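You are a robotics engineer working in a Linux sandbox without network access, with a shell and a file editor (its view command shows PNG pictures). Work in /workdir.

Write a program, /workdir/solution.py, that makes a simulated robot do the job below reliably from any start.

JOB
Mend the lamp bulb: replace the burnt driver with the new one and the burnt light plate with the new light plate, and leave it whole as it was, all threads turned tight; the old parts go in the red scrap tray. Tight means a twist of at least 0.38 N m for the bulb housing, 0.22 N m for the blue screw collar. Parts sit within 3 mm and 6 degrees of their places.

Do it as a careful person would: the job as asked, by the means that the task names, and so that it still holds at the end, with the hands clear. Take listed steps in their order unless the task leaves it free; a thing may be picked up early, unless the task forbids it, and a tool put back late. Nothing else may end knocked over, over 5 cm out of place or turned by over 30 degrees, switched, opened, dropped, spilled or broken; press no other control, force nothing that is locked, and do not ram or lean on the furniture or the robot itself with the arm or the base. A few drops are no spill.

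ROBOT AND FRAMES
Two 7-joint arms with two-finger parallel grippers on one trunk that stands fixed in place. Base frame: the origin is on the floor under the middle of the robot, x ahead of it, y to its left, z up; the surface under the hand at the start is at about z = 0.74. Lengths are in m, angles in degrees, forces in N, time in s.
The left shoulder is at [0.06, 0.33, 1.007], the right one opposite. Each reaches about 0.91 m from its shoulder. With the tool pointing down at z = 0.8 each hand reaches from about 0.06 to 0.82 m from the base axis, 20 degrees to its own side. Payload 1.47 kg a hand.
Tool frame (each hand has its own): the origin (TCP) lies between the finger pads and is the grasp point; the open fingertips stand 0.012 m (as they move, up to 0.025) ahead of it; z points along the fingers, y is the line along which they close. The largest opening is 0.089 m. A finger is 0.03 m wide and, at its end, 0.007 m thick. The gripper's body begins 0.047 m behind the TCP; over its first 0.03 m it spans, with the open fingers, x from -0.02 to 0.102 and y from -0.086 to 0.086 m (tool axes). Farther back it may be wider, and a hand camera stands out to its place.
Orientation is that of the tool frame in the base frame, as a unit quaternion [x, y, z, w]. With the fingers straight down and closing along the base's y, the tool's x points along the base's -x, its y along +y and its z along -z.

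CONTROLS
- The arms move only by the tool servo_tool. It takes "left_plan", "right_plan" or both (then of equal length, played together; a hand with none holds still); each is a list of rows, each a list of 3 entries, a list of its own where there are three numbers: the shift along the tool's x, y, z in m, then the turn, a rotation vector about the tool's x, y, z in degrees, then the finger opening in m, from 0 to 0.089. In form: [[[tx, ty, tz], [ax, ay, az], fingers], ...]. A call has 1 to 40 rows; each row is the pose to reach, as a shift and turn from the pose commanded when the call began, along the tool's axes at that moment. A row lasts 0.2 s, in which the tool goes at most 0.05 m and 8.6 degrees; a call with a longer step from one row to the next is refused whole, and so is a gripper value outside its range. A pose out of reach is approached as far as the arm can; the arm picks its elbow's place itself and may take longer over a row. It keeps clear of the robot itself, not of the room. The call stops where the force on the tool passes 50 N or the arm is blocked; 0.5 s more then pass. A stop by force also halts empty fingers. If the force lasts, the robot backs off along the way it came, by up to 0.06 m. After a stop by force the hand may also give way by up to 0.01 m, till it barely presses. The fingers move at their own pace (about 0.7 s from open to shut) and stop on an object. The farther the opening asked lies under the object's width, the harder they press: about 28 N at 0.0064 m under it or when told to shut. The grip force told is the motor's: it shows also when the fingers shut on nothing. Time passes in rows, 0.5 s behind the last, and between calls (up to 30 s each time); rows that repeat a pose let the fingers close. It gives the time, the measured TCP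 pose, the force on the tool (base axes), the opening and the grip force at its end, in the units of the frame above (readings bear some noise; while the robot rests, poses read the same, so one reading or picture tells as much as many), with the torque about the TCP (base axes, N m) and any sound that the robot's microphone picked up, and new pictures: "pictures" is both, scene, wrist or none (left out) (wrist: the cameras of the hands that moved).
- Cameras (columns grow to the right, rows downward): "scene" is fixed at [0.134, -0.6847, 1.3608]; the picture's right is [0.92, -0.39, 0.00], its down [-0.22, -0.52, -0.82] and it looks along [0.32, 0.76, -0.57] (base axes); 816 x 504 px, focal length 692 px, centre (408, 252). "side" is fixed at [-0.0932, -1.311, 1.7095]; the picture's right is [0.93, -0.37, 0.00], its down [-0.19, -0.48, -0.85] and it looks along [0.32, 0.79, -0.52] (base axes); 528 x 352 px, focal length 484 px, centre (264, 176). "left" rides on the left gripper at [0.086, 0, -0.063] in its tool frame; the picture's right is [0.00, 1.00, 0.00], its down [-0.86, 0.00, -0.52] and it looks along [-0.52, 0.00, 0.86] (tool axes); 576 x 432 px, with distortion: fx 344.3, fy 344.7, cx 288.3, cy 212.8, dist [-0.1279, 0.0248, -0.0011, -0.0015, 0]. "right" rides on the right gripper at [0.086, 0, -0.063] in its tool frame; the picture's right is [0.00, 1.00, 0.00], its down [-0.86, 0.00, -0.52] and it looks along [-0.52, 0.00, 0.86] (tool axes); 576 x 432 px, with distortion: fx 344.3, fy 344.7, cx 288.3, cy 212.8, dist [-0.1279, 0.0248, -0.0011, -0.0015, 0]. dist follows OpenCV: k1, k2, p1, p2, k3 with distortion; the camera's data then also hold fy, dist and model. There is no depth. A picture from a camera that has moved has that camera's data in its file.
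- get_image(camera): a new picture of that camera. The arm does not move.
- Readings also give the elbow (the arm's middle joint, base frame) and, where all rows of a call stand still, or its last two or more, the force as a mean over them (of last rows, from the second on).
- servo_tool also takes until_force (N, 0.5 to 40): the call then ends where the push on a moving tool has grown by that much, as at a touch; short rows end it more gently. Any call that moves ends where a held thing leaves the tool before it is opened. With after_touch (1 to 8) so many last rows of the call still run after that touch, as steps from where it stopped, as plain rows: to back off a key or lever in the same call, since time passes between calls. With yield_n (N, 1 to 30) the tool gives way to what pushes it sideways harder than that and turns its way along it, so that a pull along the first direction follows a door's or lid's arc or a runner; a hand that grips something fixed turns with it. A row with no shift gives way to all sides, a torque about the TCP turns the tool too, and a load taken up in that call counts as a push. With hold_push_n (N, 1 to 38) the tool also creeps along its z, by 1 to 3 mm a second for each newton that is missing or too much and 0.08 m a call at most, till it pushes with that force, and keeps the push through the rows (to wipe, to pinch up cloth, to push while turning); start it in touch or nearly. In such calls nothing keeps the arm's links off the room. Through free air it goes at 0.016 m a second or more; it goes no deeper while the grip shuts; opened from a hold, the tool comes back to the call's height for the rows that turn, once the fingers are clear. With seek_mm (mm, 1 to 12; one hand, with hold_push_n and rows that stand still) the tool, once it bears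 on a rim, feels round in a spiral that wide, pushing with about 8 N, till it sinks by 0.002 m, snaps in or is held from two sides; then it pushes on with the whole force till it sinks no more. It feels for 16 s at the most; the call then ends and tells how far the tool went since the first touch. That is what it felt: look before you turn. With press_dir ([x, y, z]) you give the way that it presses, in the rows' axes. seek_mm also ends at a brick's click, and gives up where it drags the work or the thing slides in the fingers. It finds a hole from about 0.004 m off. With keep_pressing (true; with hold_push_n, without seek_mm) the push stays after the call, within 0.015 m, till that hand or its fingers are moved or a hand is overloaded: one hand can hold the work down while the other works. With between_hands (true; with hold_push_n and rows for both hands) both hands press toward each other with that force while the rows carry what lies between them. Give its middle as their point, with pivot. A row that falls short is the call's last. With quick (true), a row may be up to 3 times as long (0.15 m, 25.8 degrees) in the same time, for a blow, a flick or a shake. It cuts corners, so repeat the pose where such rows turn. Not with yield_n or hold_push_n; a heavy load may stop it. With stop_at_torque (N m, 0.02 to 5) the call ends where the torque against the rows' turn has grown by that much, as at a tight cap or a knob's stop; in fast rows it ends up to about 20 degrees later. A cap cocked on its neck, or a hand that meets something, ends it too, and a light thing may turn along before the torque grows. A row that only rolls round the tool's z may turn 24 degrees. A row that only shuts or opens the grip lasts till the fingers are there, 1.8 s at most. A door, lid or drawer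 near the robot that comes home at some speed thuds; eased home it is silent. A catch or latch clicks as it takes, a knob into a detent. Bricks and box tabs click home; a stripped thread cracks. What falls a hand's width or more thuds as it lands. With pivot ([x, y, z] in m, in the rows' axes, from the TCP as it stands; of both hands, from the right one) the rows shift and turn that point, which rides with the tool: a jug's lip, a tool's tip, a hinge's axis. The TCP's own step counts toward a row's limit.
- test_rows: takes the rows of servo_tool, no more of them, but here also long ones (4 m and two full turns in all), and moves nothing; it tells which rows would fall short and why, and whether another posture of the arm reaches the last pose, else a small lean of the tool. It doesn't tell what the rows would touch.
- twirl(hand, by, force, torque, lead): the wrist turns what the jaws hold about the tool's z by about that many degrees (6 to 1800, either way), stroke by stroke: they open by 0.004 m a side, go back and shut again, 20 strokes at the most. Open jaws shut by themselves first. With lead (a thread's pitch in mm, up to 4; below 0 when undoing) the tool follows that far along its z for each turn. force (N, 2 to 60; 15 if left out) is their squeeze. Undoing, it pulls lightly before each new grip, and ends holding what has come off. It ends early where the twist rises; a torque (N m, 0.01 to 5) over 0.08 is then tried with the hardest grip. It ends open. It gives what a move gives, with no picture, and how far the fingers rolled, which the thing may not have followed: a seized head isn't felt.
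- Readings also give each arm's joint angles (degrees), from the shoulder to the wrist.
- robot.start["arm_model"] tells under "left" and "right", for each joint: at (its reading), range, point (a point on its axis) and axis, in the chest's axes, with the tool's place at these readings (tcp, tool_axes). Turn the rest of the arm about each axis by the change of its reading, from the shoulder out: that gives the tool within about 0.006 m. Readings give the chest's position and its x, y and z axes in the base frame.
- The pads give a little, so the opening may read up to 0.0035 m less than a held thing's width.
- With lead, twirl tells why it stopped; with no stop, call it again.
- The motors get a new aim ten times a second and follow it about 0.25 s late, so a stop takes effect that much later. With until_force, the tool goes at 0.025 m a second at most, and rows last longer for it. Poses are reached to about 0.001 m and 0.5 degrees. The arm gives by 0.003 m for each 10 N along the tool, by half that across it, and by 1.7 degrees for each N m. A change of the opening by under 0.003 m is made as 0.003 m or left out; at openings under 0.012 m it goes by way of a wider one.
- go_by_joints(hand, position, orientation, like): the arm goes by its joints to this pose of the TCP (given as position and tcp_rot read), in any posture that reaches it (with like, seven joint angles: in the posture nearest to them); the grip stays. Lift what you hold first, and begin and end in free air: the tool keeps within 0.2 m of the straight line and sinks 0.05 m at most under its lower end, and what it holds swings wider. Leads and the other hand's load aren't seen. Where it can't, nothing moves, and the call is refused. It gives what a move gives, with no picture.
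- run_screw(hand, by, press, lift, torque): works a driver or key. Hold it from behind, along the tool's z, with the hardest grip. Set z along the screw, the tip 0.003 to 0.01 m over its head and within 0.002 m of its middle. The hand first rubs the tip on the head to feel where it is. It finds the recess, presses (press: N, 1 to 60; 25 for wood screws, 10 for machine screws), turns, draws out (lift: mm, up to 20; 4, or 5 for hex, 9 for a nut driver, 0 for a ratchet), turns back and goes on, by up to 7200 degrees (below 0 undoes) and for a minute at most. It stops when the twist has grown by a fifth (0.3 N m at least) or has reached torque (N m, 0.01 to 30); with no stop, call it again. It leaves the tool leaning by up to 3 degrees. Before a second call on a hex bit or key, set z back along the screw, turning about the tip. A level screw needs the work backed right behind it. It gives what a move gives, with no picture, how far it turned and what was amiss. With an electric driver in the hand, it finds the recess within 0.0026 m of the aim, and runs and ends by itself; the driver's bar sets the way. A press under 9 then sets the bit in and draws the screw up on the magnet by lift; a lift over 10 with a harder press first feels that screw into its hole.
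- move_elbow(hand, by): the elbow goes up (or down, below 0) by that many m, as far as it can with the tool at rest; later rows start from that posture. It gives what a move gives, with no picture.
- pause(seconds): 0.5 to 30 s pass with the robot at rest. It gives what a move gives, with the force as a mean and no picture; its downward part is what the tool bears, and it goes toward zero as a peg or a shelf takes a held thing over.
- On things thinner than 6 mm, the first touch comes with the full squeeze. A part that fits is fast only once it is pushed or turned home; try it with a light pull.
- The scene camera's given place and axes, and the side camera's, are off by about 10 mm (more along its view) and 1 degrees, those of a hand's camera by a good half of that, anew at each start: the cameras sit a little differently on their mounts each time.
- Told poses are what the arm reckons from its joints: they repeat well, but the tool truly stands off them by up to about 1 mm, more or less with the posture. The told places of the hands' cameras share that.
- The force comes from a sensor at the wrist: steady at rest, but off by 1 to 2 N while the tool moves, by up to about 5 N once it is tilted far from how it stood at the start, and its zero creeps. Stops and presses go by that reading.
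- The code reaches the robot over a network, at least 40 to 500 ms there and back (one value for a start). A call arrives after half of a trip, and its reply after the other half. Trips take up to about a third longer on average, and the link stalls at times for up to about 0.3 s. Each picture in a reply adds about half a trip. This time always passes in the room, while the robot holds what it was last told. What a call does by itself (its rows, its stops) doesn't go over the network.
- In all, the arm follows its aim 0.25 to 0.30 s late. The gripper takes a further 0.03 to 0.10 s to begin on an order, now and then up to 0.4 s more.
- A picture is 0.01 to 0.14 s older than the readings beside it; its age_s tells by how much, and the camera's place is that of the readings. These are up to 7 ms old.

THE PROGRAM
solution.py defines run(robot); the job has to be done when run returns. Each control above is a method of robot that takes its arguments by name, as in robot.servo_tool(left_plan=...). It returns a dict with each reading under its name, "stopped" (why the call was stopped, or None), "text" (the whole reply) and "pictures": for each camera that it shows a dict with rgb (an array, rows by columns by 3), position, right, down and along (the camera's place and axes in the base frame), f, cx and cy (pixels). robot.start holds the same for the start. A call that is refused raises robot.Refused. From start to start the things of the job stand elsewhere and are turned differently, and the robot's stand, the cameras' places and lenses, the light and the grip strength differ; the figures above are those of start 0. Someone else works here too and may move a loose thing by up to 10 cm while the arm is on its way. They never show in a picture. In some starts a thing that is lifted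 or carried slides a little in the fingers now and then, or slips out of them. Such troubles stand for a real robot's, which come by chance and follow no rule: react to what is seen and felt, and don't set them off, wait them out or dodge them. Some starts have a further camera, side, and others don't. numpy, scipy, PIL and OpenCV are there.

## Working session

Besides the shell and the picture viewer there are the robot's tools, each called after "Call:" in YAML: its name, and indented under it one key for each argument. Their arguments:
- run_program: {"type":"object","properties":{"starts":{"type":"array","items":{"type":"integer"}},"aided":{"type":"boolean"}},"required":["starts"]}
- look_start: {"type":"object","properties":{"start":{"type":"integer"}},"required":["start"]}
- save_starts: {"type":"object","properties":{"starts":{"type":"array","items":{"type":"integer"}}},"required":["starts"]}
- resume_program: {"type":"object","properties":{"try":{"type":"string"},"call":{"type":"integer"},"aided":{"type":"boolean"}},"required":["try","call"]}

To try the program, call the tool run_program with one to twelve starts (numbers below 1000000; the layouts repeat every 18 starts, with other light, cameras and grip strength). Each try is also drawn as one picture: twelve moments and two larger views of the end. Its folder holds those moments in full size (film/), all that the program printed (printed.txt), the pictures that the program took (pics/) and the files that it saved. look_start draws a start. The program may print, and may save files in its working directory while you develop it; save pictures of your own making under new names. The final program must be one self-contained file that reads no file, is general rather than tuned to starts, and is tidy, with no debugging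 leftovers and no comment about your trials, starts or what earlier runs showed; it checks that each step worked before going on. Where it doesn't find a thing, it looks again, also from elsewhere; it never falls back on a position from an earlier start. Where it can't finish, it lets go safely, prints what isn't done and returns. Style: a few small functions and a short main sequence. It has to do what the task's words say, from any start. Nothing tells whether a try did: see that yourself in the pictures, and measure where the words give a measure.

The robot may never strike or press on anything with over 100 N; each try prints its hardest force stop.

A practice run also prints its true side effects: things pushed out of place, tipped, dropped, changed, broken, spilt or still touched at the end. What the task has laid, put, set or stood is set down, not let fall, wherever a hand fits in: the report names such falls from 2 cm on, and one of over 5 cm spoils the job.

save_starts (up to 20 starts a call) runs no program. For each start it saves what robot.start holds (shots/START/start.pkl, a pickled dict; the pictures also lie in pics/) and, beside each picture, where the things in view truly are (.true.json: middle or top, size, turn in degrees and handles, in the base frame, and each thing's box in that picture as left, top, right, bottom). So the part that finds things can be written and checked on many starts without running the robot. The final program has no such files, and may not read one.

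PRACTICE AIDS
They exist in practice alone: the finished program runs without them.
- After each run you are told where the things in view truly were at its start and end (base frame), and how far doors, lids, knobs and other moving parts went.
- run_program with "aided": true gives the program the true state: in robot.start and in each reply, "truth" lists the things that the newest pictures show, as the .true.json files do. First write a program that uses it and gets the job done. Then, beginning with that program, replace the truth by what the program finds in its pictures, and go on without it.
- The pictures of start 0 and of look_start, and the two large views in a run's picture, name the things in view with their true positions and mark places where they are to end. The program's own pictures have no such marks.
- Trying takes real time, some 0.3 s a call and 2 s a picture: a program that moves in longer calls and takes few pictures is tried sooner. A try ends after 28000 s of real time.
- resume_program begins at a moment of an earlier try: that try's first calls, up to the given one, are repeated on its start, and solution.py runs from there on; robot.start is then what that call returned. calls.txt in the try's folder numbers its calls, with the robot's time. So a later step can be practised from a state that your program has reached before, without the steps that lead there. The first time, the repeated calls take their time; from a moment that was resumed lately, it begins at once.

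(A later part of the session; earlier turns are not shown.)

Call:
run_program:
  starts: [3,4,5,6,7,8,9,10,11,12,13,14]
  aided: true

```text
start 3: the program ran to its end; ended at 575 s after 363 calls; force stops 0; side effects: none; picture: runs/017_start3/film.png
truly, at the start (base frame, m): new driver middle [0.563, -0.116, 0.765], turned 44.0 degrees; new light plate middle [0.419, -0.155, 0.747], turned 141.0 degrees; bulb housing middle [0.495, -0.03, 0.798], turned -90.0 degrees; blue screw collar middle [0.495, -0.03, 0.842], turned -90.0 degrees; white diffuser middle [0.495, -0.03, 0.877], turned -90.0 degrees; bulb scrap top [0.491, 0.236, 0.744], turned -103.0 degrees; red scrap tray middle [0.491, 0.236, 0.754], turned -103.0 degrees
truly, at the end (base frame, m): new driver middle [0.495, -0.03, 0.817], turned -90.0 degrees; new light plate middle [0.495, -0.03, 0.854], turned 140.0 degrees; bulb housing middle [0.495, -0.03, 0.798], turned -90.0 degrees; blue screw collar middle [0.495, -0.03, 0.842], turned -103.0 degrees; white diffuser middle [0.495, -0.03, 0.877], turned 6.0 degrees; burnt driver middle [0.501, 0.263, 0.769], turned -45.0 degrees; burnt light plate middle [0.484, 0.204, 0.751], turned -45.0 degrees; long reflector rod middle [0.505, -0.66, 0.753], turned -89.0 degrees; folded dipole middle [0.505, -0.732, 0.76], turned -90.0 degrees
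the fingers did not close on the cooling cup
the cooling cup is not where it was
the collar did not go in
done

start 4: the program ran to its end; ended at 267 s after 168 calls; force stops 0; side effects: none; picture: runs/017_start4/film.png
truly, at the start (base frame, m): new driver middle [0.637, -0.21, 0.765], turned 44.0 degrees; new light plate middle [0.761, 0.078, 0.747], turned 148.0 degrees; bulb housing middle [0.645, 0.07, 0.798], turned -90.0 degrees; blue screw collar middle [0.645, 0.07, 0.842], turned -90.0 degrees; white diffuser middle [0.645, 0.07, 0.877], turned -90.0 degrees; bulb scrap top [0.559, 0.242, 0.744], turned -88.0 degrees; red scrap tray middle [0.559, 0.242, 0.754], turned -88.0 degrees
truly, at the end (base frame, m): new driver middle [0.671, -0.202, 0.749], turned 2.0 degrees; new light plate middle [0.761, 0.078, 0.747], turned 148.0 degrees; bulb housing middle [0.645, 0.07, 0.798], turned -90.0 degrees; blue screw collar middle [0.529, -0.04, 0.756], turned -131.0 degrees; white diffuser middle [0.489, 0.07, 0.764], turned -46.0 degrees; burnt driver middle [0.56, 0.27, 0.769], turned -30.0 degrees; burnt light plate middle [0.558, 0.212, 0.751], turned -45.0 degrees; bulb scrap top [0.559, 0.242, 0.744], turned -88.0 degrees
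the new driver slipped out of the fingers
Not done: slip

start 5: the program ran to its end; ended at 340 s after 203 calls; force stops 0; side effects: none; picture: runs/017_start5/film.png
truly, at the start (base frame, m): new driver middle [0.389, -0.235, 0.747], turned -71.0 degrees; new light plate middle [0.494, 0.057, 0.747], turned -33.0 degrees; bulb housing middle [0.445, -0.03, 0.798], turned -90.0 degrees; blue screw collar middle [0.445, -0.03, 0.842], turned -90.0 degrees; white diffuser middle [0.445, -0.03, 0.877], turned -90.0 degrees; bulb scrap top [0.486, 0.259, 0.744], turned -57.0 degrees; red scrap tray middle [0.486, 0.259, 0.754], turned -57.0 degrees; leaflet middle [0.702, -0.024, 0.873], turned -93.0 degrees
truly, at the end (base frame, m): new driver middle [0.389, -0.235, 0.747], turned -71.0 degrees; cooling cup middle [0.34, 0.089, 0.751], turned 30.0 degrees; new light plate middle [0.494, 0.057, 0.747], turned -33.0 degrees; bulb housing middle [0.445, -0.03, 0.798], turned -90.0 degrees; blue screw collar middle [0.32, -0.13, 0.756], turned -132.0 degrees; white diffuser middle [0.29, -0.022, 0.764], turned -60.0 degrees; burnt driver middle [0.47, 0.285, 0.769], turned -30.0 degrees; burnt light plate middle [0.506, 0.232, 0.751], turned -45.0 degrees; bulb scrap top [0.486, 0.259, 0.744], turned -57.0 degrees; long reflector rod middle [0.455, -0.66, 0.753], turned -89.0 degrees; folded dipole middle [0.455, -0.732, 0.76], turned -90.0 degrees
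the new driver is not where it was
the new driver is not where it was
the fingers did not close on the new driver
the new driver is not where it was
the new driver is not where it was
Not done: no luck

start 6: the program crashed; ended at 602 s after 354 calls; force stops 0; side effects: none; picture: runs/017_start6/film.png
truly, at the start (base frame, m): new driver middle [0.547, -0.11, 0.765], turned -117.0 degrees; new light plate middle [0.523, -0.179, 0.747], turned -50.0 degrees; bulb housing middle [0.645, 0.07, 0.798], turned -90.0 degrees; blue screw collar middle [0.645, 0.07, 0.842], turned -90.0 degrees; white diffuser middle [0.645, 0.07, 0.877], turned -90.0 degrees; bulb scrap top [0.722, 0.222, 0.744], turned -54.0 degrees; red scrap tray middle [0.722, 0.222, 0.754], turned -54.0 degrees
truly, at the end (base frame, m): new driver middle [0.645, 0.07, 0.817], turned -89.0 degrees; new light plate middle [0.645, 0.07, 0.854], turned -117.0 degrees; bulb housing middle [0.645, 0.07, 0.798], turned -90.0 degrees; blue screw collar middle [0.645, 0.07, 0.842], turned -38.0 degrees; white diffuser middle [0.645, 0.07, 0.877], turned 35.0 degrees; burnt driver middle [0.707, 0.248, 0.769], turned -30.0 degrees; burnt light plate middle [0.747, 0.191, 0.751], turned -45.0 degrees; bulb scrap top [0.722, 0.222, 0.744], turned -54.0 degrees; red scrap tray middle [0.722, 0.222, 0.754], turned -54.0 degrees; leaflet middle [0.949, 0.102, 0.873], turned -86.0 degrees
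 0.0143,  0.0247,  0.036 ],
       [ 0.0074,  0.0275,  0.036 ],
       [ 0.    ,  0.0285,  0.036 ],
       [-0.0074,  0.0275,  0.036 ],
       [-0.0142,  0.0247,  0.036 ],
       [-0.0202,  0.0202,  0.036 ],
       [-0.0247,  0.0143,  0.036 ],
       [-0.0275,  0.0074,  0.036 ],
       [-0.0285,  0.    ,  0.036 ],
       [-0.0275, -0.0074,  0.036 ],
       [-0.0247, -0.0142,  0.036 ],
       [-0.0202, -0.0202,  0.036 ],
       [-0.0143, -0.0247,  0.036 ],
       [-0.0074, -0.0275,  0.036 ],
       [-0.    , -0.0285,  0.036 ],
       [ 0.0074, -0.0275,  0.036 ],
       [ 0.0142, -0.0247,  0.036 ],
       [ 0.0202, -0.0202,  0.036 ],
       [ 0.0247, -0.0143,  0.036 ],
       [ 0.0275, -0.0074,  0.036 ],
       [ 0.026 ,  0.    ,  0.044 ],
       [ 0.0251,  0.0067,  0.044 ],
       [ 0.0225,  0.013 ,  0.044 ],
       [ 0.0184,  0.0184,  0.044 ],
       [ 0.013 ,  0.0225,  0.044 ],
       [ 0.0067,  0.0251,  0.044 ],
       [ 0.    ,  0.026 ,  0.044 ],
       [-0.0067,  0.0251,  0.044 ],
       [-0.013 ,  0.0225,  0.044 ],
       [-0.0184,  0.0184,  0.044 ],
       [-0.0225,  0.013 ,  0.044 ],
       [-0.0251,  0.0067,  0.044 ],
       [-0.026 ,  0.    ,  0.044 ],
       [-0.0251, -0.0067,  0.044 ],
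       [-0.0225, -0.013 ,  0.044 ],
       [-0.0184, -0.0184,  0.044 ],
       [-0.013 , -0.0225,  0.044 ],
       [-0.0067, -0.0251,  0.044 ],
       [-0.    , -0.026 ,  0.044 ],
       [ 0.0067, -0.0251,  0.044 ],
       [ 0.013 , -0.0225,  0.044 ],
       [ 0.0184, -0.0184,  0.044 ],
       [ 0.0225, -0.013 ,  0.044 ],
       [ 0.0251, -0.0067,  0.044 ],
       [ 0.019 ,  0.    ,  0.048 ],
       [ 0.0184,  0.0049,  0.048 ],
       [ 0.0165,  0.0095,  0.048 ],
       [ 0.0134,  0.0134,  0.048 ],
       [ 0.0095,  0.0165,  0.048 ],
       [ 0.0049,  0.0184,  0.048 ],
       [ 0.    ,  0.019 ,  0.048 ],
       [-0.0049,  0.0184,  0.048 ],
       [-0.0095,  0.0165,  0.048 ],
       [-0.0134,  0.0134,  0.048 ],
       [-0.0165,  0.0095,  0.048 ],
       [-0.0184,  0.0049,  0.048 ],
       [-0.019 ,  0.    ,  0.048 ],
       [-0.0184, -0.0049,  0.048 ],
       [-0.0165, -0.0095,  0.048 ],
       [-0.0134, -0.0134,  0.048 ],
       [-0.0095, -0.0165,  0.048 ],
       [-0.0049, -0.0184,  0.048 ],
       [-0.    , -0.019 ,  0.048 ],
       [ 0.0049, -0.0184,  0.048 ],
       [ 0.0095, -0.0165,  0.048 ],
       [ 0.0134, -0.0134,  0.048 ],
       [ 0.0165, -0.0095,  0.048 ],
       [ 0.0184, -0.0049,  0.048 ]]))], key=2, width=0.057, hold=0.029, seat=0.113, round=True)

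start 7: the program crashed; ended at 350 s after 206 calls; force stops 0; side effects: none; picture: runs/017_start7/film.png
truly, at the start (base frame, m): new driver middle [0.642, -0.153, 0.765], turned -9.0 degrees; new light plate middle [0.478, -0.284, 0.747], turned -4.0 degrees; bulb housing middle [0.545, -0.08, 0.798], turned -90.0 degrees; blue screw collar middle [0.545, -0.08, 0.842], turned -90.0 degrees; white diffuser middle [0.545, -0.08, 0.877], turned -90.0 degrees; bulb scrap top [0.422, 0.136, 0.744], turned -111.0 degrees; red scrap tray middle [0.422, 0.136, 0.754], turned -111.0 degrees
truly, at the end (base frame, m): new driver middle [0.545, -0.08, 0.817], turned -89.0 degrees; cooling cup middle [0.545, -0.08, 0.842], turned 175.0 degrees; new light plate middle [0.478, -0.284, 0.747], turned -4.0 degrees; bulb housing middle [0.545, -0.08, 0.798], turned -90.0 degrees; blue screw collar middle [0.391, -0.221, 0.756], turned -171.0 degrees; white diffuser middle [0.39, -0.099, 0.764], turned -67.0 degrees; burnt driver middle [0.435, 0.163, 0.769], turned 30.0 degrees; burnt light plate middle [0.412, 0.11, 0.751], turned 12.0 degrees; bulb scrap top [0.422, 0.136, 0.744], turned -111.0 degrees; leaflet middle [0.806, -0.063, 0.873], turned -101.0 degrees; red scrap tray middle [0.422, 0.136, 0.754], turned -111.0 degrees; long reflector rod middle [0.555, -0.71, 0.753], turned -89.0 degrees
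Traceback (most recent call last):
  File "solution.py", line 785, in run
    persist(mender, *step)
    ~~~~~~~^^^^^^^^^^^^^^^
  File "solution.py", line 763, in persist
    return step(*args)
  File "solution.py", line 713, in install
    self.pick(thing)
    ~~~~~~~~~^^^^^^^
  File "solution.py", line 602, in pick
    self.reach_for(arm, thing, grip_point(thing, pose), yaw + 90)
    ~~~~~~~~~~~~~~^^^^^^^^^^^^^^^^^^^^^^^^^^^^^^^^^^^^^^^^^^^^^^^
  File "solution.py", line 526, in reach_for
    arm.travel(p + 0.06 * UP, yaw, lean)
    ~~~~~~~~~~^^^^^^^^^^^^^^^^^^^^^^^^^^
  File "solution.py", line 349, in travel
    self.go(p, yaw, lean)
    ~~~~~~~^^^^^^^^^^^^^^
  File "solution.py", line 337, in go
    if self.move(p, yaw, lean, twist=twist) or np.linalg.norm(self.pos - p) > 0.015:
       ~~~~~~~~~^^^^^^^^^^^^^^^^^^^^^^^^^^^
  File "solution.py", line 329, in move
    if stopped := self.play([*part, part[-1]], **options):
                  ~~~~~~~~~^^^^^^^^^^^^^^^^^^^^^^^^^^^^^^
  File "solution.py", line 310, in play
    self.state = self.robot.servo_tool(**{self.side + "_plan": rows}, **options)
                 ~~~~~~~~~~~~~~~~~~~~~^^^^^^^^^^^^^^^^^^^^^^^^^^^^^^^^^^^^^^^^^^
  File "solution.py", line 828, in call
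    reply = getattr(self.r, name)(**kw)
Refused: row 1 steps farther than a row can; nothing moved

start 8: the program ran to its end; ended at 687 s after 355 calls; force stops 0; side effects: none; picture: runs/017_start8/film.png
truly, at the start (base frame, m): new driver middle [0.504, -0.033, 0.765], turned 89.0 degrees; new light plate middle [0.578, -0.236, 0.747], turned 73.0 degrees; bulb housing middle [0.595, 0.02, 0.798], turned -90.0 degrees; blue screw collar middle [0.595, 0.02, 0.842], turned -90.0 degrees; white diffuser middle [0.595, 0.02, 0.877], turned -90.0 degrees; bulb scrap top [0.611, 0.228, 0.744], turned -112.0 degrees
truly, at the end (base frame, m): new driver middle [0.595, 0.02, 0.817], turned -90.0 degrees; new light plate middle [0.595, 0.019, 0.854], turned 126.0 degrees; bulb housing middle [0.595, 0.02, 0.798], turned -90.0 degrees; blue screw collar middle [0.595, 0.02, 0.842], turned -49.0 degrees; white diffuser middle [0.595, 0.02, 0.877], turned 6.0 degrees; burnt driver middle [0.622, 0.256, 0.769], turned -45.0 degrees; burnt light plate middle [0.605, 0.2, 0.751], turned -43.0 degrees; bulb scrap top [0.611, 0.227, 0.744], turned -112.0 degrees
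the fingers did not close on the new light plate
the new light plate is not where it was
done

start 9: the program ran to its end; ended at 549 s after 319 calls; force stops 0; side effects: none; picture: runs/017_start9/film.png
truly, at the start (base frame, m): new driver middle [0.516, 0.019, 0.765], turned 122.0 degrees; new light plate middle [0.416, -0.13, 0.747], turned -22.0 degrees; bulb housing middle [0.545, -0.08, 0.798], turned -90.0 degrees; blue screw collar middle [0.545, -0.08, 0.842], turned -90.0 degrees; white diffuser middle [0.545, -0.08, 0.877], turned -90.0 degrees; bulb scrap top [0.521, 0.152, 0.744], turned -114.0 degrees; red scrap tray middle [0.521, 0.152, 0.754], turned -114.0 degrees
truly, at the end (base frame, m): new driver middle [0.545, -0.079, 0.817], turned -90.0 degrees; new light plate middle [0.544, -0.08, 0.854], turned 9.0 degrees; bulb housing middle [0.545, -0.08, 0.798], turned -90.0 degrees; blue screw collar middle [0.545, -0.08, 0.842], turned -84.0 degrees; white diffuser middle [0.545, -0.08, 0.877], turned 5.0 degrees; burnt driver middle [0.535, 0.177, 0.769], turned -45.0 degrees; burnt light plate middle [0.511, 0.123, 0.751], turned -60.0 degrees; bulb scrap top [0.521, 0.152, 0.744], turned -114.0 degrees
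done

start 10: the program ran to its end; ended at 567 s after 313 calls; force stops 0; side effects: none; picture: runs/017_start10/film.png
truly, at the start (base frame, m): new driver middle [0.299, -0.183, 0.765], turned -92.0 degrees; new light plate middle [0.571, -0.301, 0.747], turned 133.0 degrees; bulb housing middle [0.495, -0.03, 0.798], turned -90.0 degrees; blue screw collar middle [0.495, -0.03, 0.842], turned -90.0 degrees; white diffuser middle [0.495, -0.03, 0.877], turned -90.0 degrees; bulb scrap top [0.477, 0.146, 0.744], turned -59.0 degrees; red scrap tray middle [0.477, 0.146, 0.754], turned -59.0 degrees
truly, at the end (base frame, m): new driver middle [0.495, -0.03, 0.817], turned -90.0 degrees; new light plate middle [0.495, -0.03, 0.854], turned 160.0 degrees; bulb housing middle [0.495, -0.03, 0.798], turned -90.0 degrees; blue screw collar middle [0.495, -0.03, 0.842], turned -104.0 degrees; white diffuser middle [0.495, -0.03, 0.877], turned 5.0 degrees; bulb scrap top [0.477, 0.146, 0.744], turned -59.0 degrees; long reflector rod middle [0.505, -0.66, 0.753], turned -89.0 degrees; folded dipole middle [0.505, -0.732, 0.76], turned -90.0 degrees
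done

start 11: the program ran to its end; ended at 518 s after 293 calls; force stops 0; side effects: none; picture: runs/017_start11/film.png
truly, at the start (base frame, m): new driver middle [0.557, 0.035, 0.765], turned 39.0 degrees; new light plate middle [0.353, -0.132, 0.747], turned 174.0 degrees; bulb housing middle [0.495, -0.08, 0.798], turned -90.0 degrees; blue screw collar middle [0.495, -0.08, 0.842], turned -90.0 degrees; white diffuser middle [0.495, -0.08, 0.877], turned -90.0 degrees; bulb scrap top [0.406, 0.096, 0.744], turned -106.0 degrees; red scrap tray middle [0.406, 0.096, 0.754], turned -106.0 degrees; leaflet middle [0.701, 0.014, 0.873], turned -88.0 degrees
truly, at the end (base frame, m): new driver middle [0.495, -0.08, 0.817], turned -90.0 degrees; new light plate middle [0.496, -0.08, 0.854], turned 24.0 degrees; bulb housing middle [0.495, -0.08, 0.798], turned -90.0 degrees; blue screw collar middle [0.495, -0.08, 0.842], turned -7.0 degrees; white diffuser middle [0.495, -0.08, 0.877], turned -54.0 degrees; burnt driver middle [0.417, 0.127, 0.769], turned 15.0 degrees; burnt light plate middle [0.398, 0.069, 0.751], turned 15.0 degrees; bulb scrap top [0.407, 0.096, 0.744], turned -106.0 degrees; long reflector rod middle [0.505, -0.71, 0.753], turned -89.0 degrees
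done

start 12: the program ran to its end; ended at 548 s after 310 calls; force stops 0; side effects: none; picture: runs/017_start12/film.png
truly, at the start (base frame, m): new driver middle [0.544, -0.133, 0.765], turned -42.0 degrees; new light plate middle [0.269, -0.012, 0.747], turned 59.0 degrees; bulb housing middle [0.445, -0.03, 0.798], turned -90.0 degrees; blue screw collar middle [0.445, -0.03, 0.842], turned -90.0 degrees; white diffuser middle [0.445, -0.03, 0.877], turned -90.0 degrees; bulb scrap top [0.392, 0.153, 0.744], turned -86.0 degrees; red scrap tray middle [0.392, 0.153, 0.754], turned -86.0 degrees; leaflet middle [0.693, 0.035, 0.873], turned -94.0 degrees
truly, at the end (base frame, m): new driver middle [0.445, -0.029, 0.817], turned -90.0 degrees; new light plate middle [0.445, -0.029, 0.854], turned 89.0 degrees; bulb housing middle [0.445, -0.03, 0.798], turned -90.0 degrees; blue screw collar middle [0.445, -0.03, 0.842], turned -34.0 degrees; white diffuser middle [0.445, -0.03, 0.877], turned -40.0 degrees; burnt driver middle [0.39, 0.181, 0.769], turned -60.0 degrees; burnt light plate middle [0.396, 0.124, 0.751], turned -75.0 degrees; bulb scrap top [0.392, 0.153, 0.744], turned -86.0 degrees; long reflector rod middle [0.455, -0.66, 0.753], turned -89.0 degrees; folded dipole middle [0.455, -0.732, 0.76], turned -90.0 degrees
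done

start 13: the program ran to its end; ended at 562 s after 330 calls; force stops 0; side effects: none; picture: runs/017_start13/film.png
truly, at the start (base frame, m): new driver middle [0.651, -0.206, 0.765], turned 15.0 degrees; new light plate middle [0.484, -0.098, 0.747], turned 83.0 degrees; bulb housing middle [0.645, 0.07, 0.798], turned -90.0 degrees; blue screw collar middle [0.645, 0.07, 0.842], turned -90.0 degrees; white diffuser middle [0.645, 0.07, 0.877], turned -90.0 degrees; bulb scrap top [0.591, 0.253, 0.744], turned -98.0 degrees; red scrap tray middle [0.591, 0.253, 0.754], turned -98.0 degrees
truly, at the end (base frame, m): new driver middle [0.645, 0.071, 0.817], turned -90.0 degrees; new light plate middle [0.645, 0.07, 0.854], turned 65.0 degrees; bulb housing middle [0.645, 0.07, 0.798], turned -90.0 degrees; blue screw collar middle [0.645, 0.07, 0.842], turned -44.0 degrees; white diffuser middle [0.645, 0.07, 0.877], turned -108.0 degrees; burnt driver middle [0.596, 0.281, 0.769], turned -30.0 degrees; burnt light plate middle [0.59, 0.219, 0.751], turned -45.0 degrees; bulb scrap top [0.591, 0.253, 0.744], turned -98.0 degrees
the diffuser is not where it was
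done

start 14: the program ran to its end; ended at 611 s after 307 calls; force stops 0; side effects: none; picture: runs/017_start14/film.png
truly, at the start (base frame, m): new driver middle [0.347, -0.255, 0.765], turned 48.0 degrees; new light plate middle [0.435, -0.233, 0.747], turned 66.0 degrees; bulb housing middle [0.445, -0.13, 0.798], turned -90.0 degrees; blue screw collar middle [0.445, -0.13, 0.842], turned -90.0 degrees; white diffuser middle [0.445, -0.13, 0.877], turned -90.0 degrees; bulb scrap top [0.337, 0.074, 0.744], turned -104.0 degrees; red scrap tray middle [0.337, 0.074, 0.754], turned -104.0 degrees; leaflet middle [0.636, -0.042, 0.873], turned -103.0 degrees
truly, at the end (base frame, m): new driver middle [0.445, -0.13, 0.817], turned -90.0 degrees; new light plate middle [0.445, -0.129, 0.854], turned 173.0 degrees; bulb housing middle [0.445, -0.13, 0.798], turned -90.0 degrees; blue screw collar middle [0.445, -0.13, 0.842], turned -23.0 degrees; white diffuser middle [0.445, -0.13, 0.877], turned -40.0 degrees; burnt driver middle [0.347, 0.104, 0.769], turned 30.0 degrees; burnt light plate middle [0.33, 0.048, 0.751], turned 28.0 degrees; bulb scrap top [0.337, 0.074, 0.744], turned -104.0 degrees; long reflector rod middle [0.455, -0.76, 0.753], turned -89.0 degrees
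done
```

```bash
cd /workdir && ls && ls runs 2>/dev/null | tail
```

```text
build.py
pics
runs
shots
solution.py
src
start0
tmp
017_start12
017_start13
017_start14
017_start3
017_start4
017_start5
017_start6
017_start7
017_start8
017_start9
```

```bash
cd /workdir && cat src/a_head.py src/b_vision.py
```

```text
"""Mend the lamp bulb: strip it down, swap driver and light plate, and build it up again."""
from dataclasses import dataclass, replace
from itertools import product

import cv2
import numpy as np
from scipy.ndimage import distance_transform_edt
from scipy.optimize import least_squares
from scipy.spatial.transform import Rotation

TABLE = 0.74
CLEAR = TABLE + 0.19     # the TCP's height on its way
OPEN = 0.089
PITCH = 0.002
UP = np.array([0.0, 0.0, 1.0])
WOOD, PALE, BLUE, GREEN, YELLOW, RED, DARK, HIDDEN = range(1, 9)


class Failed(Exception):
    """The job cannot go on."""


class Retry(Failed):
    """A step went wrong and may be tried again."""


def turn(axis, degrees):
    return Rotation.from_euler(axis, degrees, degrees=True).as_matrix()


def bearing(vector):
    return np.degrees(np.arctan2(vector[1], vector[0]))


def wrapped(degrees, period=360):
    return (degrees + period / 2) % period - period / 2


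def at_height(p, z):
    return np.array([p[0], p[1], z])


def gap(a, b):
    return np.linalg.norm(np.asarray(a)[..., :2] - np.asarray(b)[..., :2], axis=-1)


# ---------------------------------------------------------------- the things

def box(colour, xs, ys, zs):
    return colour, np.array(list(product(xs, ys, zs))) / 1000


def drum(colour, *rings):
    """A convex body of revolution, from (height, radius) pairs in mm."""
    angles = np.linspace(0, 2 * np.pi, 24, endpoint=False)
    return colour, np.array([(r * np.cos(a), r * np.sin(a), z) for z, r in rings for a in angles]) / 1000


@dataclass(eq=False)
class Thing:
    name: str
    shape: list             # convex coloured pieces, upright, with the foot at the origin
    key: int                # the colour that gives it away
    width: float = 0.0      # between the fingers
    hold: float = 0.0       # the TCP's height over its foot in the grip
    seat: float = 0.0       # its foot's height over the table in the bulb
    round: bool = True

    @property
    def points(self):
        return np.concatenate([points for _, points in self.shape])

    @property
    def radius(self):
        return gap(self.points, (0, 0)).max()

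    @property
    def height(self):
        return self.points[:, 2].max()


def driver_shape(board, coils, foot):
    return [box(board, (5.2, 7), (-9, 9), (0, 50)), box(board, (-7, 5.2), (-8.5, 8.5), (36, 50)),
            box(coils, (-3, 4), (-6.5, 6.5), (9, 36)), box(foot, (-6, 5.2), (-8, 8), (0, 9))]


def plate_shape(disc):
    return [drum(disc, (0, 23), (2, 23)), drum(PALE, (2, 7), (14, 7))]


DIFFUSER = Thing("diffuser", [drum(PALE, (0, 28.5), (36, 28.5), (44, 26), (48, 19))], PALE, 0.057, 0.029, 0.113)
COLLAR = Thing("collar", [drum(BLUE, (0, 29.3), (27, 29.3)), drum(BLUE, (27, 26), (33, 26)), drum(HIDDEN, (33, 22))], BLUE, 0.0585, 0.026, 0.086)
CUP = Thing("cooling cup", [drum(HIDDEN, (4, 24.4), (17, 24.4)), drum(PALE, (17, 24.4))], PALE, 0.0487, 0.029, 0.090)
NEW_PLATE = Thing("new light plate", plate_shape(PALE), PALE, 0.014, 0.029, 0.107)
OLD_PLATE = Thing("burnt light plate", plate_shape(DARK), DARK, 0.014, 0.029, 0.107)
NEW_DRIVER = Thing("new driver", driver_shape(GREEN, BLUE, YELLOW), GREEN, 0.014, 0.061, 0.052, round=False)
OLD_DRIVER = Thing("burnt driver", driver_shape(DARK, DARK, DARK), DARK, 0.014, 0.061, 0.052, round=False)
TRAY = Thing("scrap tray", [box(RED, (-73, 73), (-58, 58), (0, 28))], RED, round=False)
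BULB = Thing("bulb", [drum(HIDDEN, (20, 18), (50, 16), (76, 26), (86, 26)), drum(BLUE, (86, 29.3), (113, 29.3)),
                      drum(PALE, (113, 28.5), (149, 28.5), (157, 26), (161, 19))], BLUE)
BASE = Thing("base", [box(DARK, (-50, 50), (-50, 50), (0, 18)), drum(HIDDEN, (18, 27), (161, 31))], DARK, round=False)


@dataclass
class Pose:
    """Where a thing rests: the point under its middle, its heading, and how it has tipped over."""
    at: np.ndarray
    yaw: float = 0.0
    tip: float = 0.0
    roll: float = 0.0
    score: float = 0.0

    def place(self, thing):
        axes = turn("z", self.yaw) @ turn("y", -self.tip) @ turn("z", self.roll)
        points = thing.points @ axes.T
        middle = axes[:, 2] * thing.height / 2
        shift = self.at - [middle[0], middle[1], points[:, 2].min() if self.tip else 0]
        return [(colour, piece @ axes.T + shift) for colour, piece in thing.shape]


# ---------------------------------------------------------------- seeing

def lens(picture):
    return np.array([[picture["f"], 0, picture["cx"]], [0, picture["fy"], picture["cy"]], [0, 0, 1]])


def closed(mask, size):
    disc = cv2.getStructuringElement(cv2.MORPH_ELLIPSE, (size, size))
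    return cv2.morphologyEx(mask.astype(np.uint8), cv2.MORPH_CLOSE, disc) > 0


def log_colours(picture):
    """Red over green, green over blue, and brightness of the undistorted picture, as logarithms."""
    rgb = cv2.undistort(picture["rgb"], lens(picture), np.array(picture["dist"], float))
    r, g, b = cv2.split(np.log(cv2.GaussianBlur(rgb.astype(np.float32), (0, 0), 0.8) + 4))
    return np.dstack([r - g, g - b, g])


class Camera:
    """A hand camera: colours are judged against the table, and its mount against the fingertips."""

    TIPS = np.array([[0.0104, -0.0509, 0.0125], [0.0104, 0.0509, 0.0125]])

    def __init__(self, pictures, tcp, axes):
        """From pictures of the table with open fingers, the last one taken at this tool pose."""
        colours = np.array([log_colours(picture) for picture in pictures])
        a, b, v = np.moveaxis(colours, -1, 0)
        self.wood = np.median(colours[(abs(a - 0.2) < 0.2) & (abs(b - 0.4) < 0.22) & (v > 4)], axis=0)
        dark = cv2.morphologyEx((v.max(axis=0) < self.wood[2] - 0.65).astype(np.uint8), cv2.MORPH_OPEN, np.ones((7, 7)))
        dark[:len(dark) // 2] = 0
        blobs, stats = cv2.connectedComponentsWithStats(dark)[1:3]
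        fingers = sorted(1 + np.argsort(stats[1:, cv2.CC_STAT_AREA])[-2:], key=lambda k: stats[k, 0])
        self.fingers = cv2.dilate(np.isin(blobs, fingers).astype(np.uint8), np.ones((7, 7))) > 0
        seen = []
        for k in fingers:
            pixels = np.argwhere(blobs == k)[:, ::-1]
            seen.append(pixels[pixels[:, 1] < pixels[:, 1].min() + 10].mean(axis=0))

        def misfit(error):
            self.error = error
            return (View(self, pictures[-1], None).project(tcp + self.TIPS @ axes.T) - seen).ravel()
        self.error = least_squares(misfit, np.zeros(4), x_scale=1e-3).x

    def view(self, picture):
        a, b, v = cv2.split(log_colours(picture) - self.wood)
        tests = {HIDDEN: self.fingers,
                 RED: (a > 0.3) & (b < 0.1),
                 GREEN: (a < -0.33) & (b > -0.15) & (v > -1.5),
                 BLUE: (a < -0.22) & (b < -0.33) & (v > -1.5),
                 PALE: closed((b < -0.1) & (a < -0.03) & (v > -0.6), 11),
                 YELLOW: (b > 0.17) & (a < 0.3 * b),
                 WOOD: (abs(a) < 0.05) & (abs(b) < 0.1) & (v > -0.7)}
        return View(self, picture, np.select(list(tests.values()), list(tests), DARK).astype(np.uint8))


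class View:
    """A picture sorted into colours, with its camera's corrected pose."""

    def __init__(self, camera, picture, colours):
        axes = np.array([picture["right"], picture["down"], picture["along"]])
        self.eye = picture["position"] + camera.error[:3] @ axes
        self.matrix = lens(picture) @ turn("z", -np.degrees(camera.error[3])) @ axes
        self.colours = colours

    def project(self, points):
        q = (points - self.eye) @ self.matrix.T
        return q[..., :2] / np.maximum(q[..., 2:], 0.01)

    def on_level(self, pixel, z):
        ray = np.linalg.solve(self.matrix, [*pixel, 1])
        return self.eye + ray * (z - self.eye[2]) / min(ray[2], -0.01)

    def sample(self, points):
        u, v = np.moveaxis(self.project(points).astype(np.float32), -1, 0)
        return cv2.remap(self.colours, u, v, cv2.INTER_NEAREST, borderValue=HIDDEN)

    def overlay(self, pieces):
        """The pieces as they would show, and the colours seen there, with a margin all round."""
        outlines = [(colour, self.project(points), np.linalg.norm(points.mean(axis=0) - self.eye))
                    for colour, points in pieces]
        pixels = np.concatenate([outline for _, outline, _ in outlines]).clip(-200, 800)
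        low, high = pixels.min(axis=0).astype(int) - 6, pixels.max(axis=0).astype(int) + 7
        seen = cv2.warpAffine(self.colours, np.c_[np.eye(2), -low], tuple(high - low),
                              flags=cv2.INTER_NEAREST, borderValue=HIDDEN)
        drawn = np.zeros_like(seen)
        for colour, outline, _ in sorted(outlines, key=lambda item: -item[2]):
            cv2.fillConvexPoly(drawn, cv2.convexHull(((outline - low) * 16).astype(np.int32)), colour, shift=4)
        return drawn, seen

    def match(self, pieces):
        """Up to 1: the share of the shape that shows its colours, less what spills over its outline."""
        drawn, seen = self.overlay(pieces)
        inside = (drawn > 0) & (drawn != HIDDEN)
        rim = cv2.dilate(drawn, np.ones((9, 9))).astype(bool) & (drawn == 0)
        spill = rim & np.isin(seen, [colour for colour, _ in pieces if colour != HIDDEN])
        visible = max((inside & (seen != HIDDEN)).sum(), 0.8 * inside.sum(), 1)
        return ((inside & (seen == drawn)).sum() - spill.sum()) / visible

    def on_wood(self, pieces):
        """Whether a good part of what surrounds the shape is the table."""
        drawn, seen = self.overlay(pieces)
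        around = seen[(cv2.dilate(drawn, np.ones((5, 5))) == 0) & (seen != HIDDEN)]
        return (around == WOOD).sum() > 0.35 * around.size


def refine(views, thing, pose, step=0.004, finest=0.0002):
    """Shift and turn a pose until the thing's shape fits the views best."""
    def rated(trial):
        pieces = trial.place(thing)
        return replace(trial, score=np.mean([view.match(pieces) for view in views]))
    moves = [(1, 0, 0), (0, 1, 0)] + [(0, 0, 1)] * bool(pose.tip or not thing.round)
    pose = rated(pose)
    while step >= finest:
        best = max((rated(replace(pose, at=pose.at + [s * x, s * y, 0], yaw=pose.yaw + 3000 * s * a))
                    for x, y, a in moves for s in (step, -step)), key=lambda trial: trial.score)
        if best.score > pose.score:
            pose = best
        else:
            step /= 2
    return pose


def sightings(view, thing, level=TABLE):
    """Rough places of the blobs that have the thing's key colour and about its size."""
    stats, middles = cv2.connectedComponentsWithStats(closed(view.colours == thing.key, 5).astype(np.uint8))[2:]
    height = np.concatenate([points for colour, points in thing.shape if colour == thing.key])[:, 2].mean()
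    for area, middle in zip(stats[1:, cv2.CC_STAT_AREA], middles[1:]):
        at = view.on_level(middle, level + height) - height * UP
        if area > 25 and gap(at, view.eye) < 0.8:
            expected = (view.overlay(Pose(at).place(thing))[0] == thing.key).sum()
            if 0.25 * expected < area < 4 * expected:
                yield at


def fit(views, thing, at):
    """The best fitting pose near a rough place, upright or tipped over."""
    yaws = range(0, 360, 30)
    trials = [Pose(at, yaw) for yaw in ([0] if thing.round else yaws)]
    if thing in (NEW_DRIVER, OLD_DRIVER):
        trials += [Pose(at, yaw, 90, roll) for yaw in yaws for roll in (0, 90, 180, 270)]
    trials = sorted((refine(views, thing, trial, 0.004, 0.004) for trial in trials), key=lambda trial: -trial.score)
    return max((refine(views, thing, trial, 0.002) for trial in trials[:6]), key=lambda trial: trial.score)
```

```bash
cd /workdir && cat src/c_arm.py src/d_bench.py
```

```text
# ---------------------------------------------------------------- moving

def tool_axes(yaw, lean=0.0):
    """Fingers down, leaning toward the heading; the camera rides on the other side."""
    return turn("z", yaw) @ turn("y", -lean) @ np.diag([-1.0, 1.0, -1.0])


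class Arm:
    """One arm. Its wrist turns once round, from the heading that points away from its shoulder."""

    def __init__(self, robot, side):
        self.robot, self.side, self.state = robot, side, robot.start
        self.sign = 1 if side == "left" else -1
        self.shoulder = np.array([0.06, 0.33 * self.sign, 1.007])
        self.grip, self.held, self.camera = OPEN, None, None
        self.yaw = self.azimuth(self.pos) + 180 + self.sign * self.read("joint angles")[6]
        self.adopt_pose()

    def read(self, name):
        return np.array(self.state[f"{self.side}_{name}"])

    @property
    def pos(self):
        return self.read("position")

    @property
    def axes(self):
        return Rotation.from_quat(self.read("tcp_rot")).as_matrix()

    def azimuth(self, p):
        return bearing(p - self.shoulder)

    def adopt_pose(self):
        self.ordered = self.pos, self.axes
        self.yaw += wrapped(bearing(self.axes[:, 1]) - 90 - self.yaw)
        self.lean = np.degrees(np.arctan2(-self.axes[2, 0], -self.axes[2, 2]))

    def play(self, poses, **options):
        """Pass through (x, y, z, yaw, lean) poses; returns why the arm stopped early, if it did.

        Rows count from the pose last ordered, which is drawn a part of the way toward the measured one."""
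        origin, axes = self.ordered
        rows = [[(axes.T @ (pose[:3] - origin)).tolist(),
                 Rotation.from_matrix(axes.T @ tool_axes(*pose[3:])).as_rotvec(degrees=True).tolist(),
                 self.grip] for pose in poses]
        self.state = self.robot.servo_tool(**{self.side + "_plan": rows}, **options)
        stopped, (*p, self.yaw, self.lean) = self.state["stopped"], poses[-1]
        if stopped or np.linalg.norm(self.pos - p) > 0.015:
            self.adopt_pose()
        else:
            axes = Rotation.from_matrix([tool_axes(self.yaw, self.lean), self.axes]).mean([0.7, 0.3]).as_matrix()
            self.ordered = 0.7 * np.array(p) + 0.3 * self.pos, axes
        if self.held and (self.read("opening") < self.held.width - 0.005 or "left the tool" in (stopped or "")):
            thing, self.held = self.held, None
            raise Retry(f"the {thing.name} slipped out of the fingers")
        return stopped

    def move(self, p, yaw=None, lean=None, step=0.04, twist=7.5, **options):
        """A straight move in rows of at most this step and twist."""
        start = np.r_[self.ordered[0], self.yaw, self.lean]
        end = np.r_[p, self.yaw if yaw is None else yaw, self.lean if lean is None else lean]
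        count = int(max(np.linalg.norm((end - start)[:3]) / step, np.linalg.norm((end - start)[3:]) / twist)) + 1
        poses = np.linspace(start, end, count + 1)[1:]
        for part in np.array_split(poses, -(-count // int(min(170 // twist, 39)))):
            if stopped := self.play([*part, part[-1]], **options):
                return stopped

    def go(self, p, yaw=None, lean=None):
        """A move through free air, which has to arrive."""
        if yaw is not None:
            yaw = self.azimuth(p) + (yaw - self.azimuth(p)) % 360
        twist = 20 if np.linalg.norm(self.pos - p) < 0.005 and abs(self.lean) + abs(lean or 0) < 1 else 7.5
        if self.move(p, yaw, lean, twist=twist) or np.linalg.norm(self.pos - p) > 0.015:
            raise Retry(f"the {self.side} hand did not get to {np.round(p, 2)}")

    def rise(self, z=CLEAR):
        if self.pos[2] < z - 0.005:
            self.go(at_height(self.pos, z))

    def travel(self, p, yaw, lean=0.0):
        """Go to a pose over the top of everything that stands about."""
        if gap(self.pos, p) > 0.02 or abs(wrapped(yaw - self.yaw)) > 20:
            self.rise()
            self.go(at_height(p, max(p[2], CLEAR)), yaw, lean)
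        self.go(p, yaw, lean)

    def lower(self, p, step=0.002, force=3):
        """Sink to a point or to the first touch; returns how far above the point that ended."""
        heights = np.linspace(self.pos[2], p[2], max(int((self.pos[2] - p[2]) / step), 0) + 2)[1:]
        for part in np.array_split(heights, len(heights) // 12 + 1):
            if self.play([np.r_[p[:2], z, self.yaw, self.lean] for z in part], until_force=force):
                break
        return self.pos[2] - p[2]

    def stay(self, **options):
        return self.play([np.r_[self.ordered[0], self.yaw, self.lean]] * 2, **options)

    def fingers(self, opening):
        self.grip, self.held = float(np.clip(opening, 0, OPEN)), None
        self.stay()

    def seize(self, thing):
        self.fingers(thing.width - 0.01)
        if not -0.004 < self.read("opening") - thing.width < 0.006:
            raise Retry(f"the fingers did not close on the {thing.name}")
        self.held = thing

    def picture(self):
        return self.robot.get_image(camera=self.side)["pictures"][self.side]

    def look(self):
        if not self.held and self.grip < OPEN:
            self.fingers(OPEN)
        return self.camera.view(self.picture())

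    def withdraw(self):
        """Up and out to the arm's own side."""
        rest = np.array([0.29, 0.56 * self.sign, 1.1])
        if gap(self.pos, rest) > 0.02:
            self.move(at_height(self.pos, max(self.pos[2], CLEAR)))
            self.move(at_height(self.pos, 1.1) - 0.1 * (self.pos - self.shoulder) * [1, 1, 0])
            self.go(rest, self.azimuth(rest) + 180 - 120 * self.sign, 0)
            self.state = self.robot.move_elbow(hand=self.side, by=0.2)

    def survey(self, lookouts):
        """Views from high over the table."""
        pictures = []
        self.rise()
        self.fingers(OPEN)
        for x, y, yaw in lookouts:
            self.go(np.array([x, y * self.sign, 1.15]), yaw * self.sign, 0)
            pictures.append(self.picture())
        self.camera = self.camera or Camera(pictures, self.pos, self.axes)
        self.withdraw()
        return [self.camera.view(picture) for picture in pictures]


# ---------------------------------------------------------------- the table and what stands on it

LOOKOUTS = [(0.25, 0.25, 10), (0.27, 0.05, -20), (0.5, 0.2, 10)]
OTHER_LOOKOUTS = [(0.4, 0.35, -90), (0.55, 0.1, 130), (0.4, 0.0, 50)]
CELL = 0.005
GRID = np.stack(np.meshgrid(np.arange(0, 1, CELL), np.arange(-0.6, 0.6, CELL), [TABLE], indexing="ij"), -1)[:, :, 0]
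HAND = np.array([*product((-15, 15), (-62, 62), [-10]), *product((-15, 15), (-80, 80), [-30]),
                 *product((-22, 22), (-86, -43, 0, 43, 86), [-47]), *product((60, 102), (-20, 20), [-47]),
                 *product((-45, 45), (-55, 0, 55), (-100, -180, -270))]) / 1000


class Bench:
    """Where things are, and where there is room."""

    def __init__(self, arms):
        self.arms, self.places = arms, {}
        for arm in arms:
            arm.withdraw()
        views = [view for arm in arms for view in arm.survey(LOOKOUTS)]
        bare = np.isin([view.sample(GRID) for view in views], (WOOD, RED)).any(axis=0)
        bare = cv2.medianBlur(bare.astype(np.uint8), 3) > 0
        self.room = (distance_transform_edt(bare) - distance_transform_edt(~bare)) * CELL
        cv2.imwrite("room.png", np.clip(128 + self.room * 1200 + 30 * np.sign(self.room), 0, 255)[::-1, ::-1].astype(np.uint8))  #DEV
        for thing in (BULB, TRAY, NEW_DRIVER, NEW_PLATE):
            self.spot(thing, views) or self.search(thing)
        self.bulb = self.places.pop(BULB).at
        self.base_yaw = wrapped(max((refine(views, BASE, Pose(self.bulb, yaw)) for yaw in (-30, 0, 30)),
                                    key=lambda pose: pose.score).yaw, 90)
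        note("base", self.bulb, self.base_yaw)  #DEV

    def spot(self, thing, views):
        """Note the thing's place, if the views show it on the table apart from the other things."""
        others = [pose.at for other, pose in self.places.items() if other not in (thing, TRAY)]
        poses = [(view, fit([view], thing, at)) for view in views for at in sightings(view, thing)
                 if abs(at[1]) < 0.5 and all(gap(at, other) > 0.025 for other in others)]
        note("spot", thing.name, *[(pose.at[:2], round(pose.yaw), pose.tip, pose.roll, round(pose.score, 2), view.on_wood(pose.place(thing))) for view, pose in poses])  #DEV
        poses = [pose for view, pose in poses if pose.score > 0.5 and (thing is BULB or view.on_wood(pose.place(thing)))]
        if poses:
            best = max(poses, key=lambda pose: sum(max(view.match(pose.place(thing)), 0) for view in views))
            self.places[thing] = best
            return best

    def search(self, thing):
        for lookouts, arm in product((LOOKOUTS, OTHER_LOOKOUTS), self.arms[::-1]):
            if pose := self.spot(thing, self.take_turn(arm).survey(lookouts)):
                return pose
        raise Failed(f"the {thing.name} is nowhere to be seen")

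    def take_turn(self, arm):
        for other in self.arms:
            if other is not arm:
                other.withdraw()
        return arm

    def clearance(self, points, but=None):
        """How far points keep from things; what is unknown is taken to slope up from the bare table."""
        cells = np.clip(((points - GRID[0, 0])[..., :2] / CELL).round().astype(int), 0, np.array(self.room.shape) - 1)
        heights = points[..., 2] - TABLE
        drums = [(self.bulb, 0.03, 0.12)] + [(pose.at, thing.radius, thing.height) for thing, pose in self.places.items()
                                             if thing is not but]
        return np.min([self.room[cells[..., 0], cells[..., 1]] + heights / 2, heights]
                      + [np.maximum(gap(points, at) - radius, heights - top) for at, radius, top in drums], axis=0)

    def ease(self, arm, p, yaw, lean, but=None):
        """The least margin of a hand's pose: to things, to the end of its reach, to its wrist's stops."""
        axes = tool_axes(yaw, lean)
        reach = 0.72 - np.linalg.norm(at_height(p, CLEAR) - 0.27 * axes[:, 2] - arm.shoulder)
        wrist = (abs(wrapped(yaw - arm.azimuth(p))) - 20) / 1000
        return min(self.clearance(p + HAND @ axes.T, but).min(), reach, wrist, 0.03 - abs(lean) / 2000)

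    def way(self, arm, p, yaws=None, leans=None, turns=(0,), but=None):
        """(margin, yaw, lean) of the easiest way to hold the hand at a point and turn it there."""
        yaws = np.arange(0, 360, 15) if yaws is None else yaws
        leans = leans or ([0] if gap(p, arm.shoulder) < 0.685 else [-10, -20])
        ways = [(min(self.ease(arm, p, yaw + extra, lean, but) for extra in turns), yaw, lean)
                for yaw, lean in product(yaws, leans)]
        return max(ways, key=lambda way: way[0] - abs(wrapped(way[1] - arm.azimuth(p) - 150)) / 1e5)

    def free_spot(self, arms, but=None):
        """A roomy place on the table that these arms reach, near the bulb."""
        spots = GRID[::2, ::2].reshape(-1, 3)
        ground = np.min([self.room[::2, ::2].ravel(), gap(spots, self.bulb) - 0.07]
                        + [gap(spots, pose.at) - thing.radius for thing, pose in self.places.items() if thing is not but]
                        + [0.21 - abs(gap(spots, arm.shoulder) - 0.48) + 0.05 for arm in arms], axis=0)
        merit = np.minimum(ground, 0.085) - 0.05 * gap(spots, self.bulb) - 0.03 * spots[:, 0]
        note("free spot", spots[merit.argmax()], ground[merit.argmax()])  #DEV
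        return spots[merit.argmax()]
```

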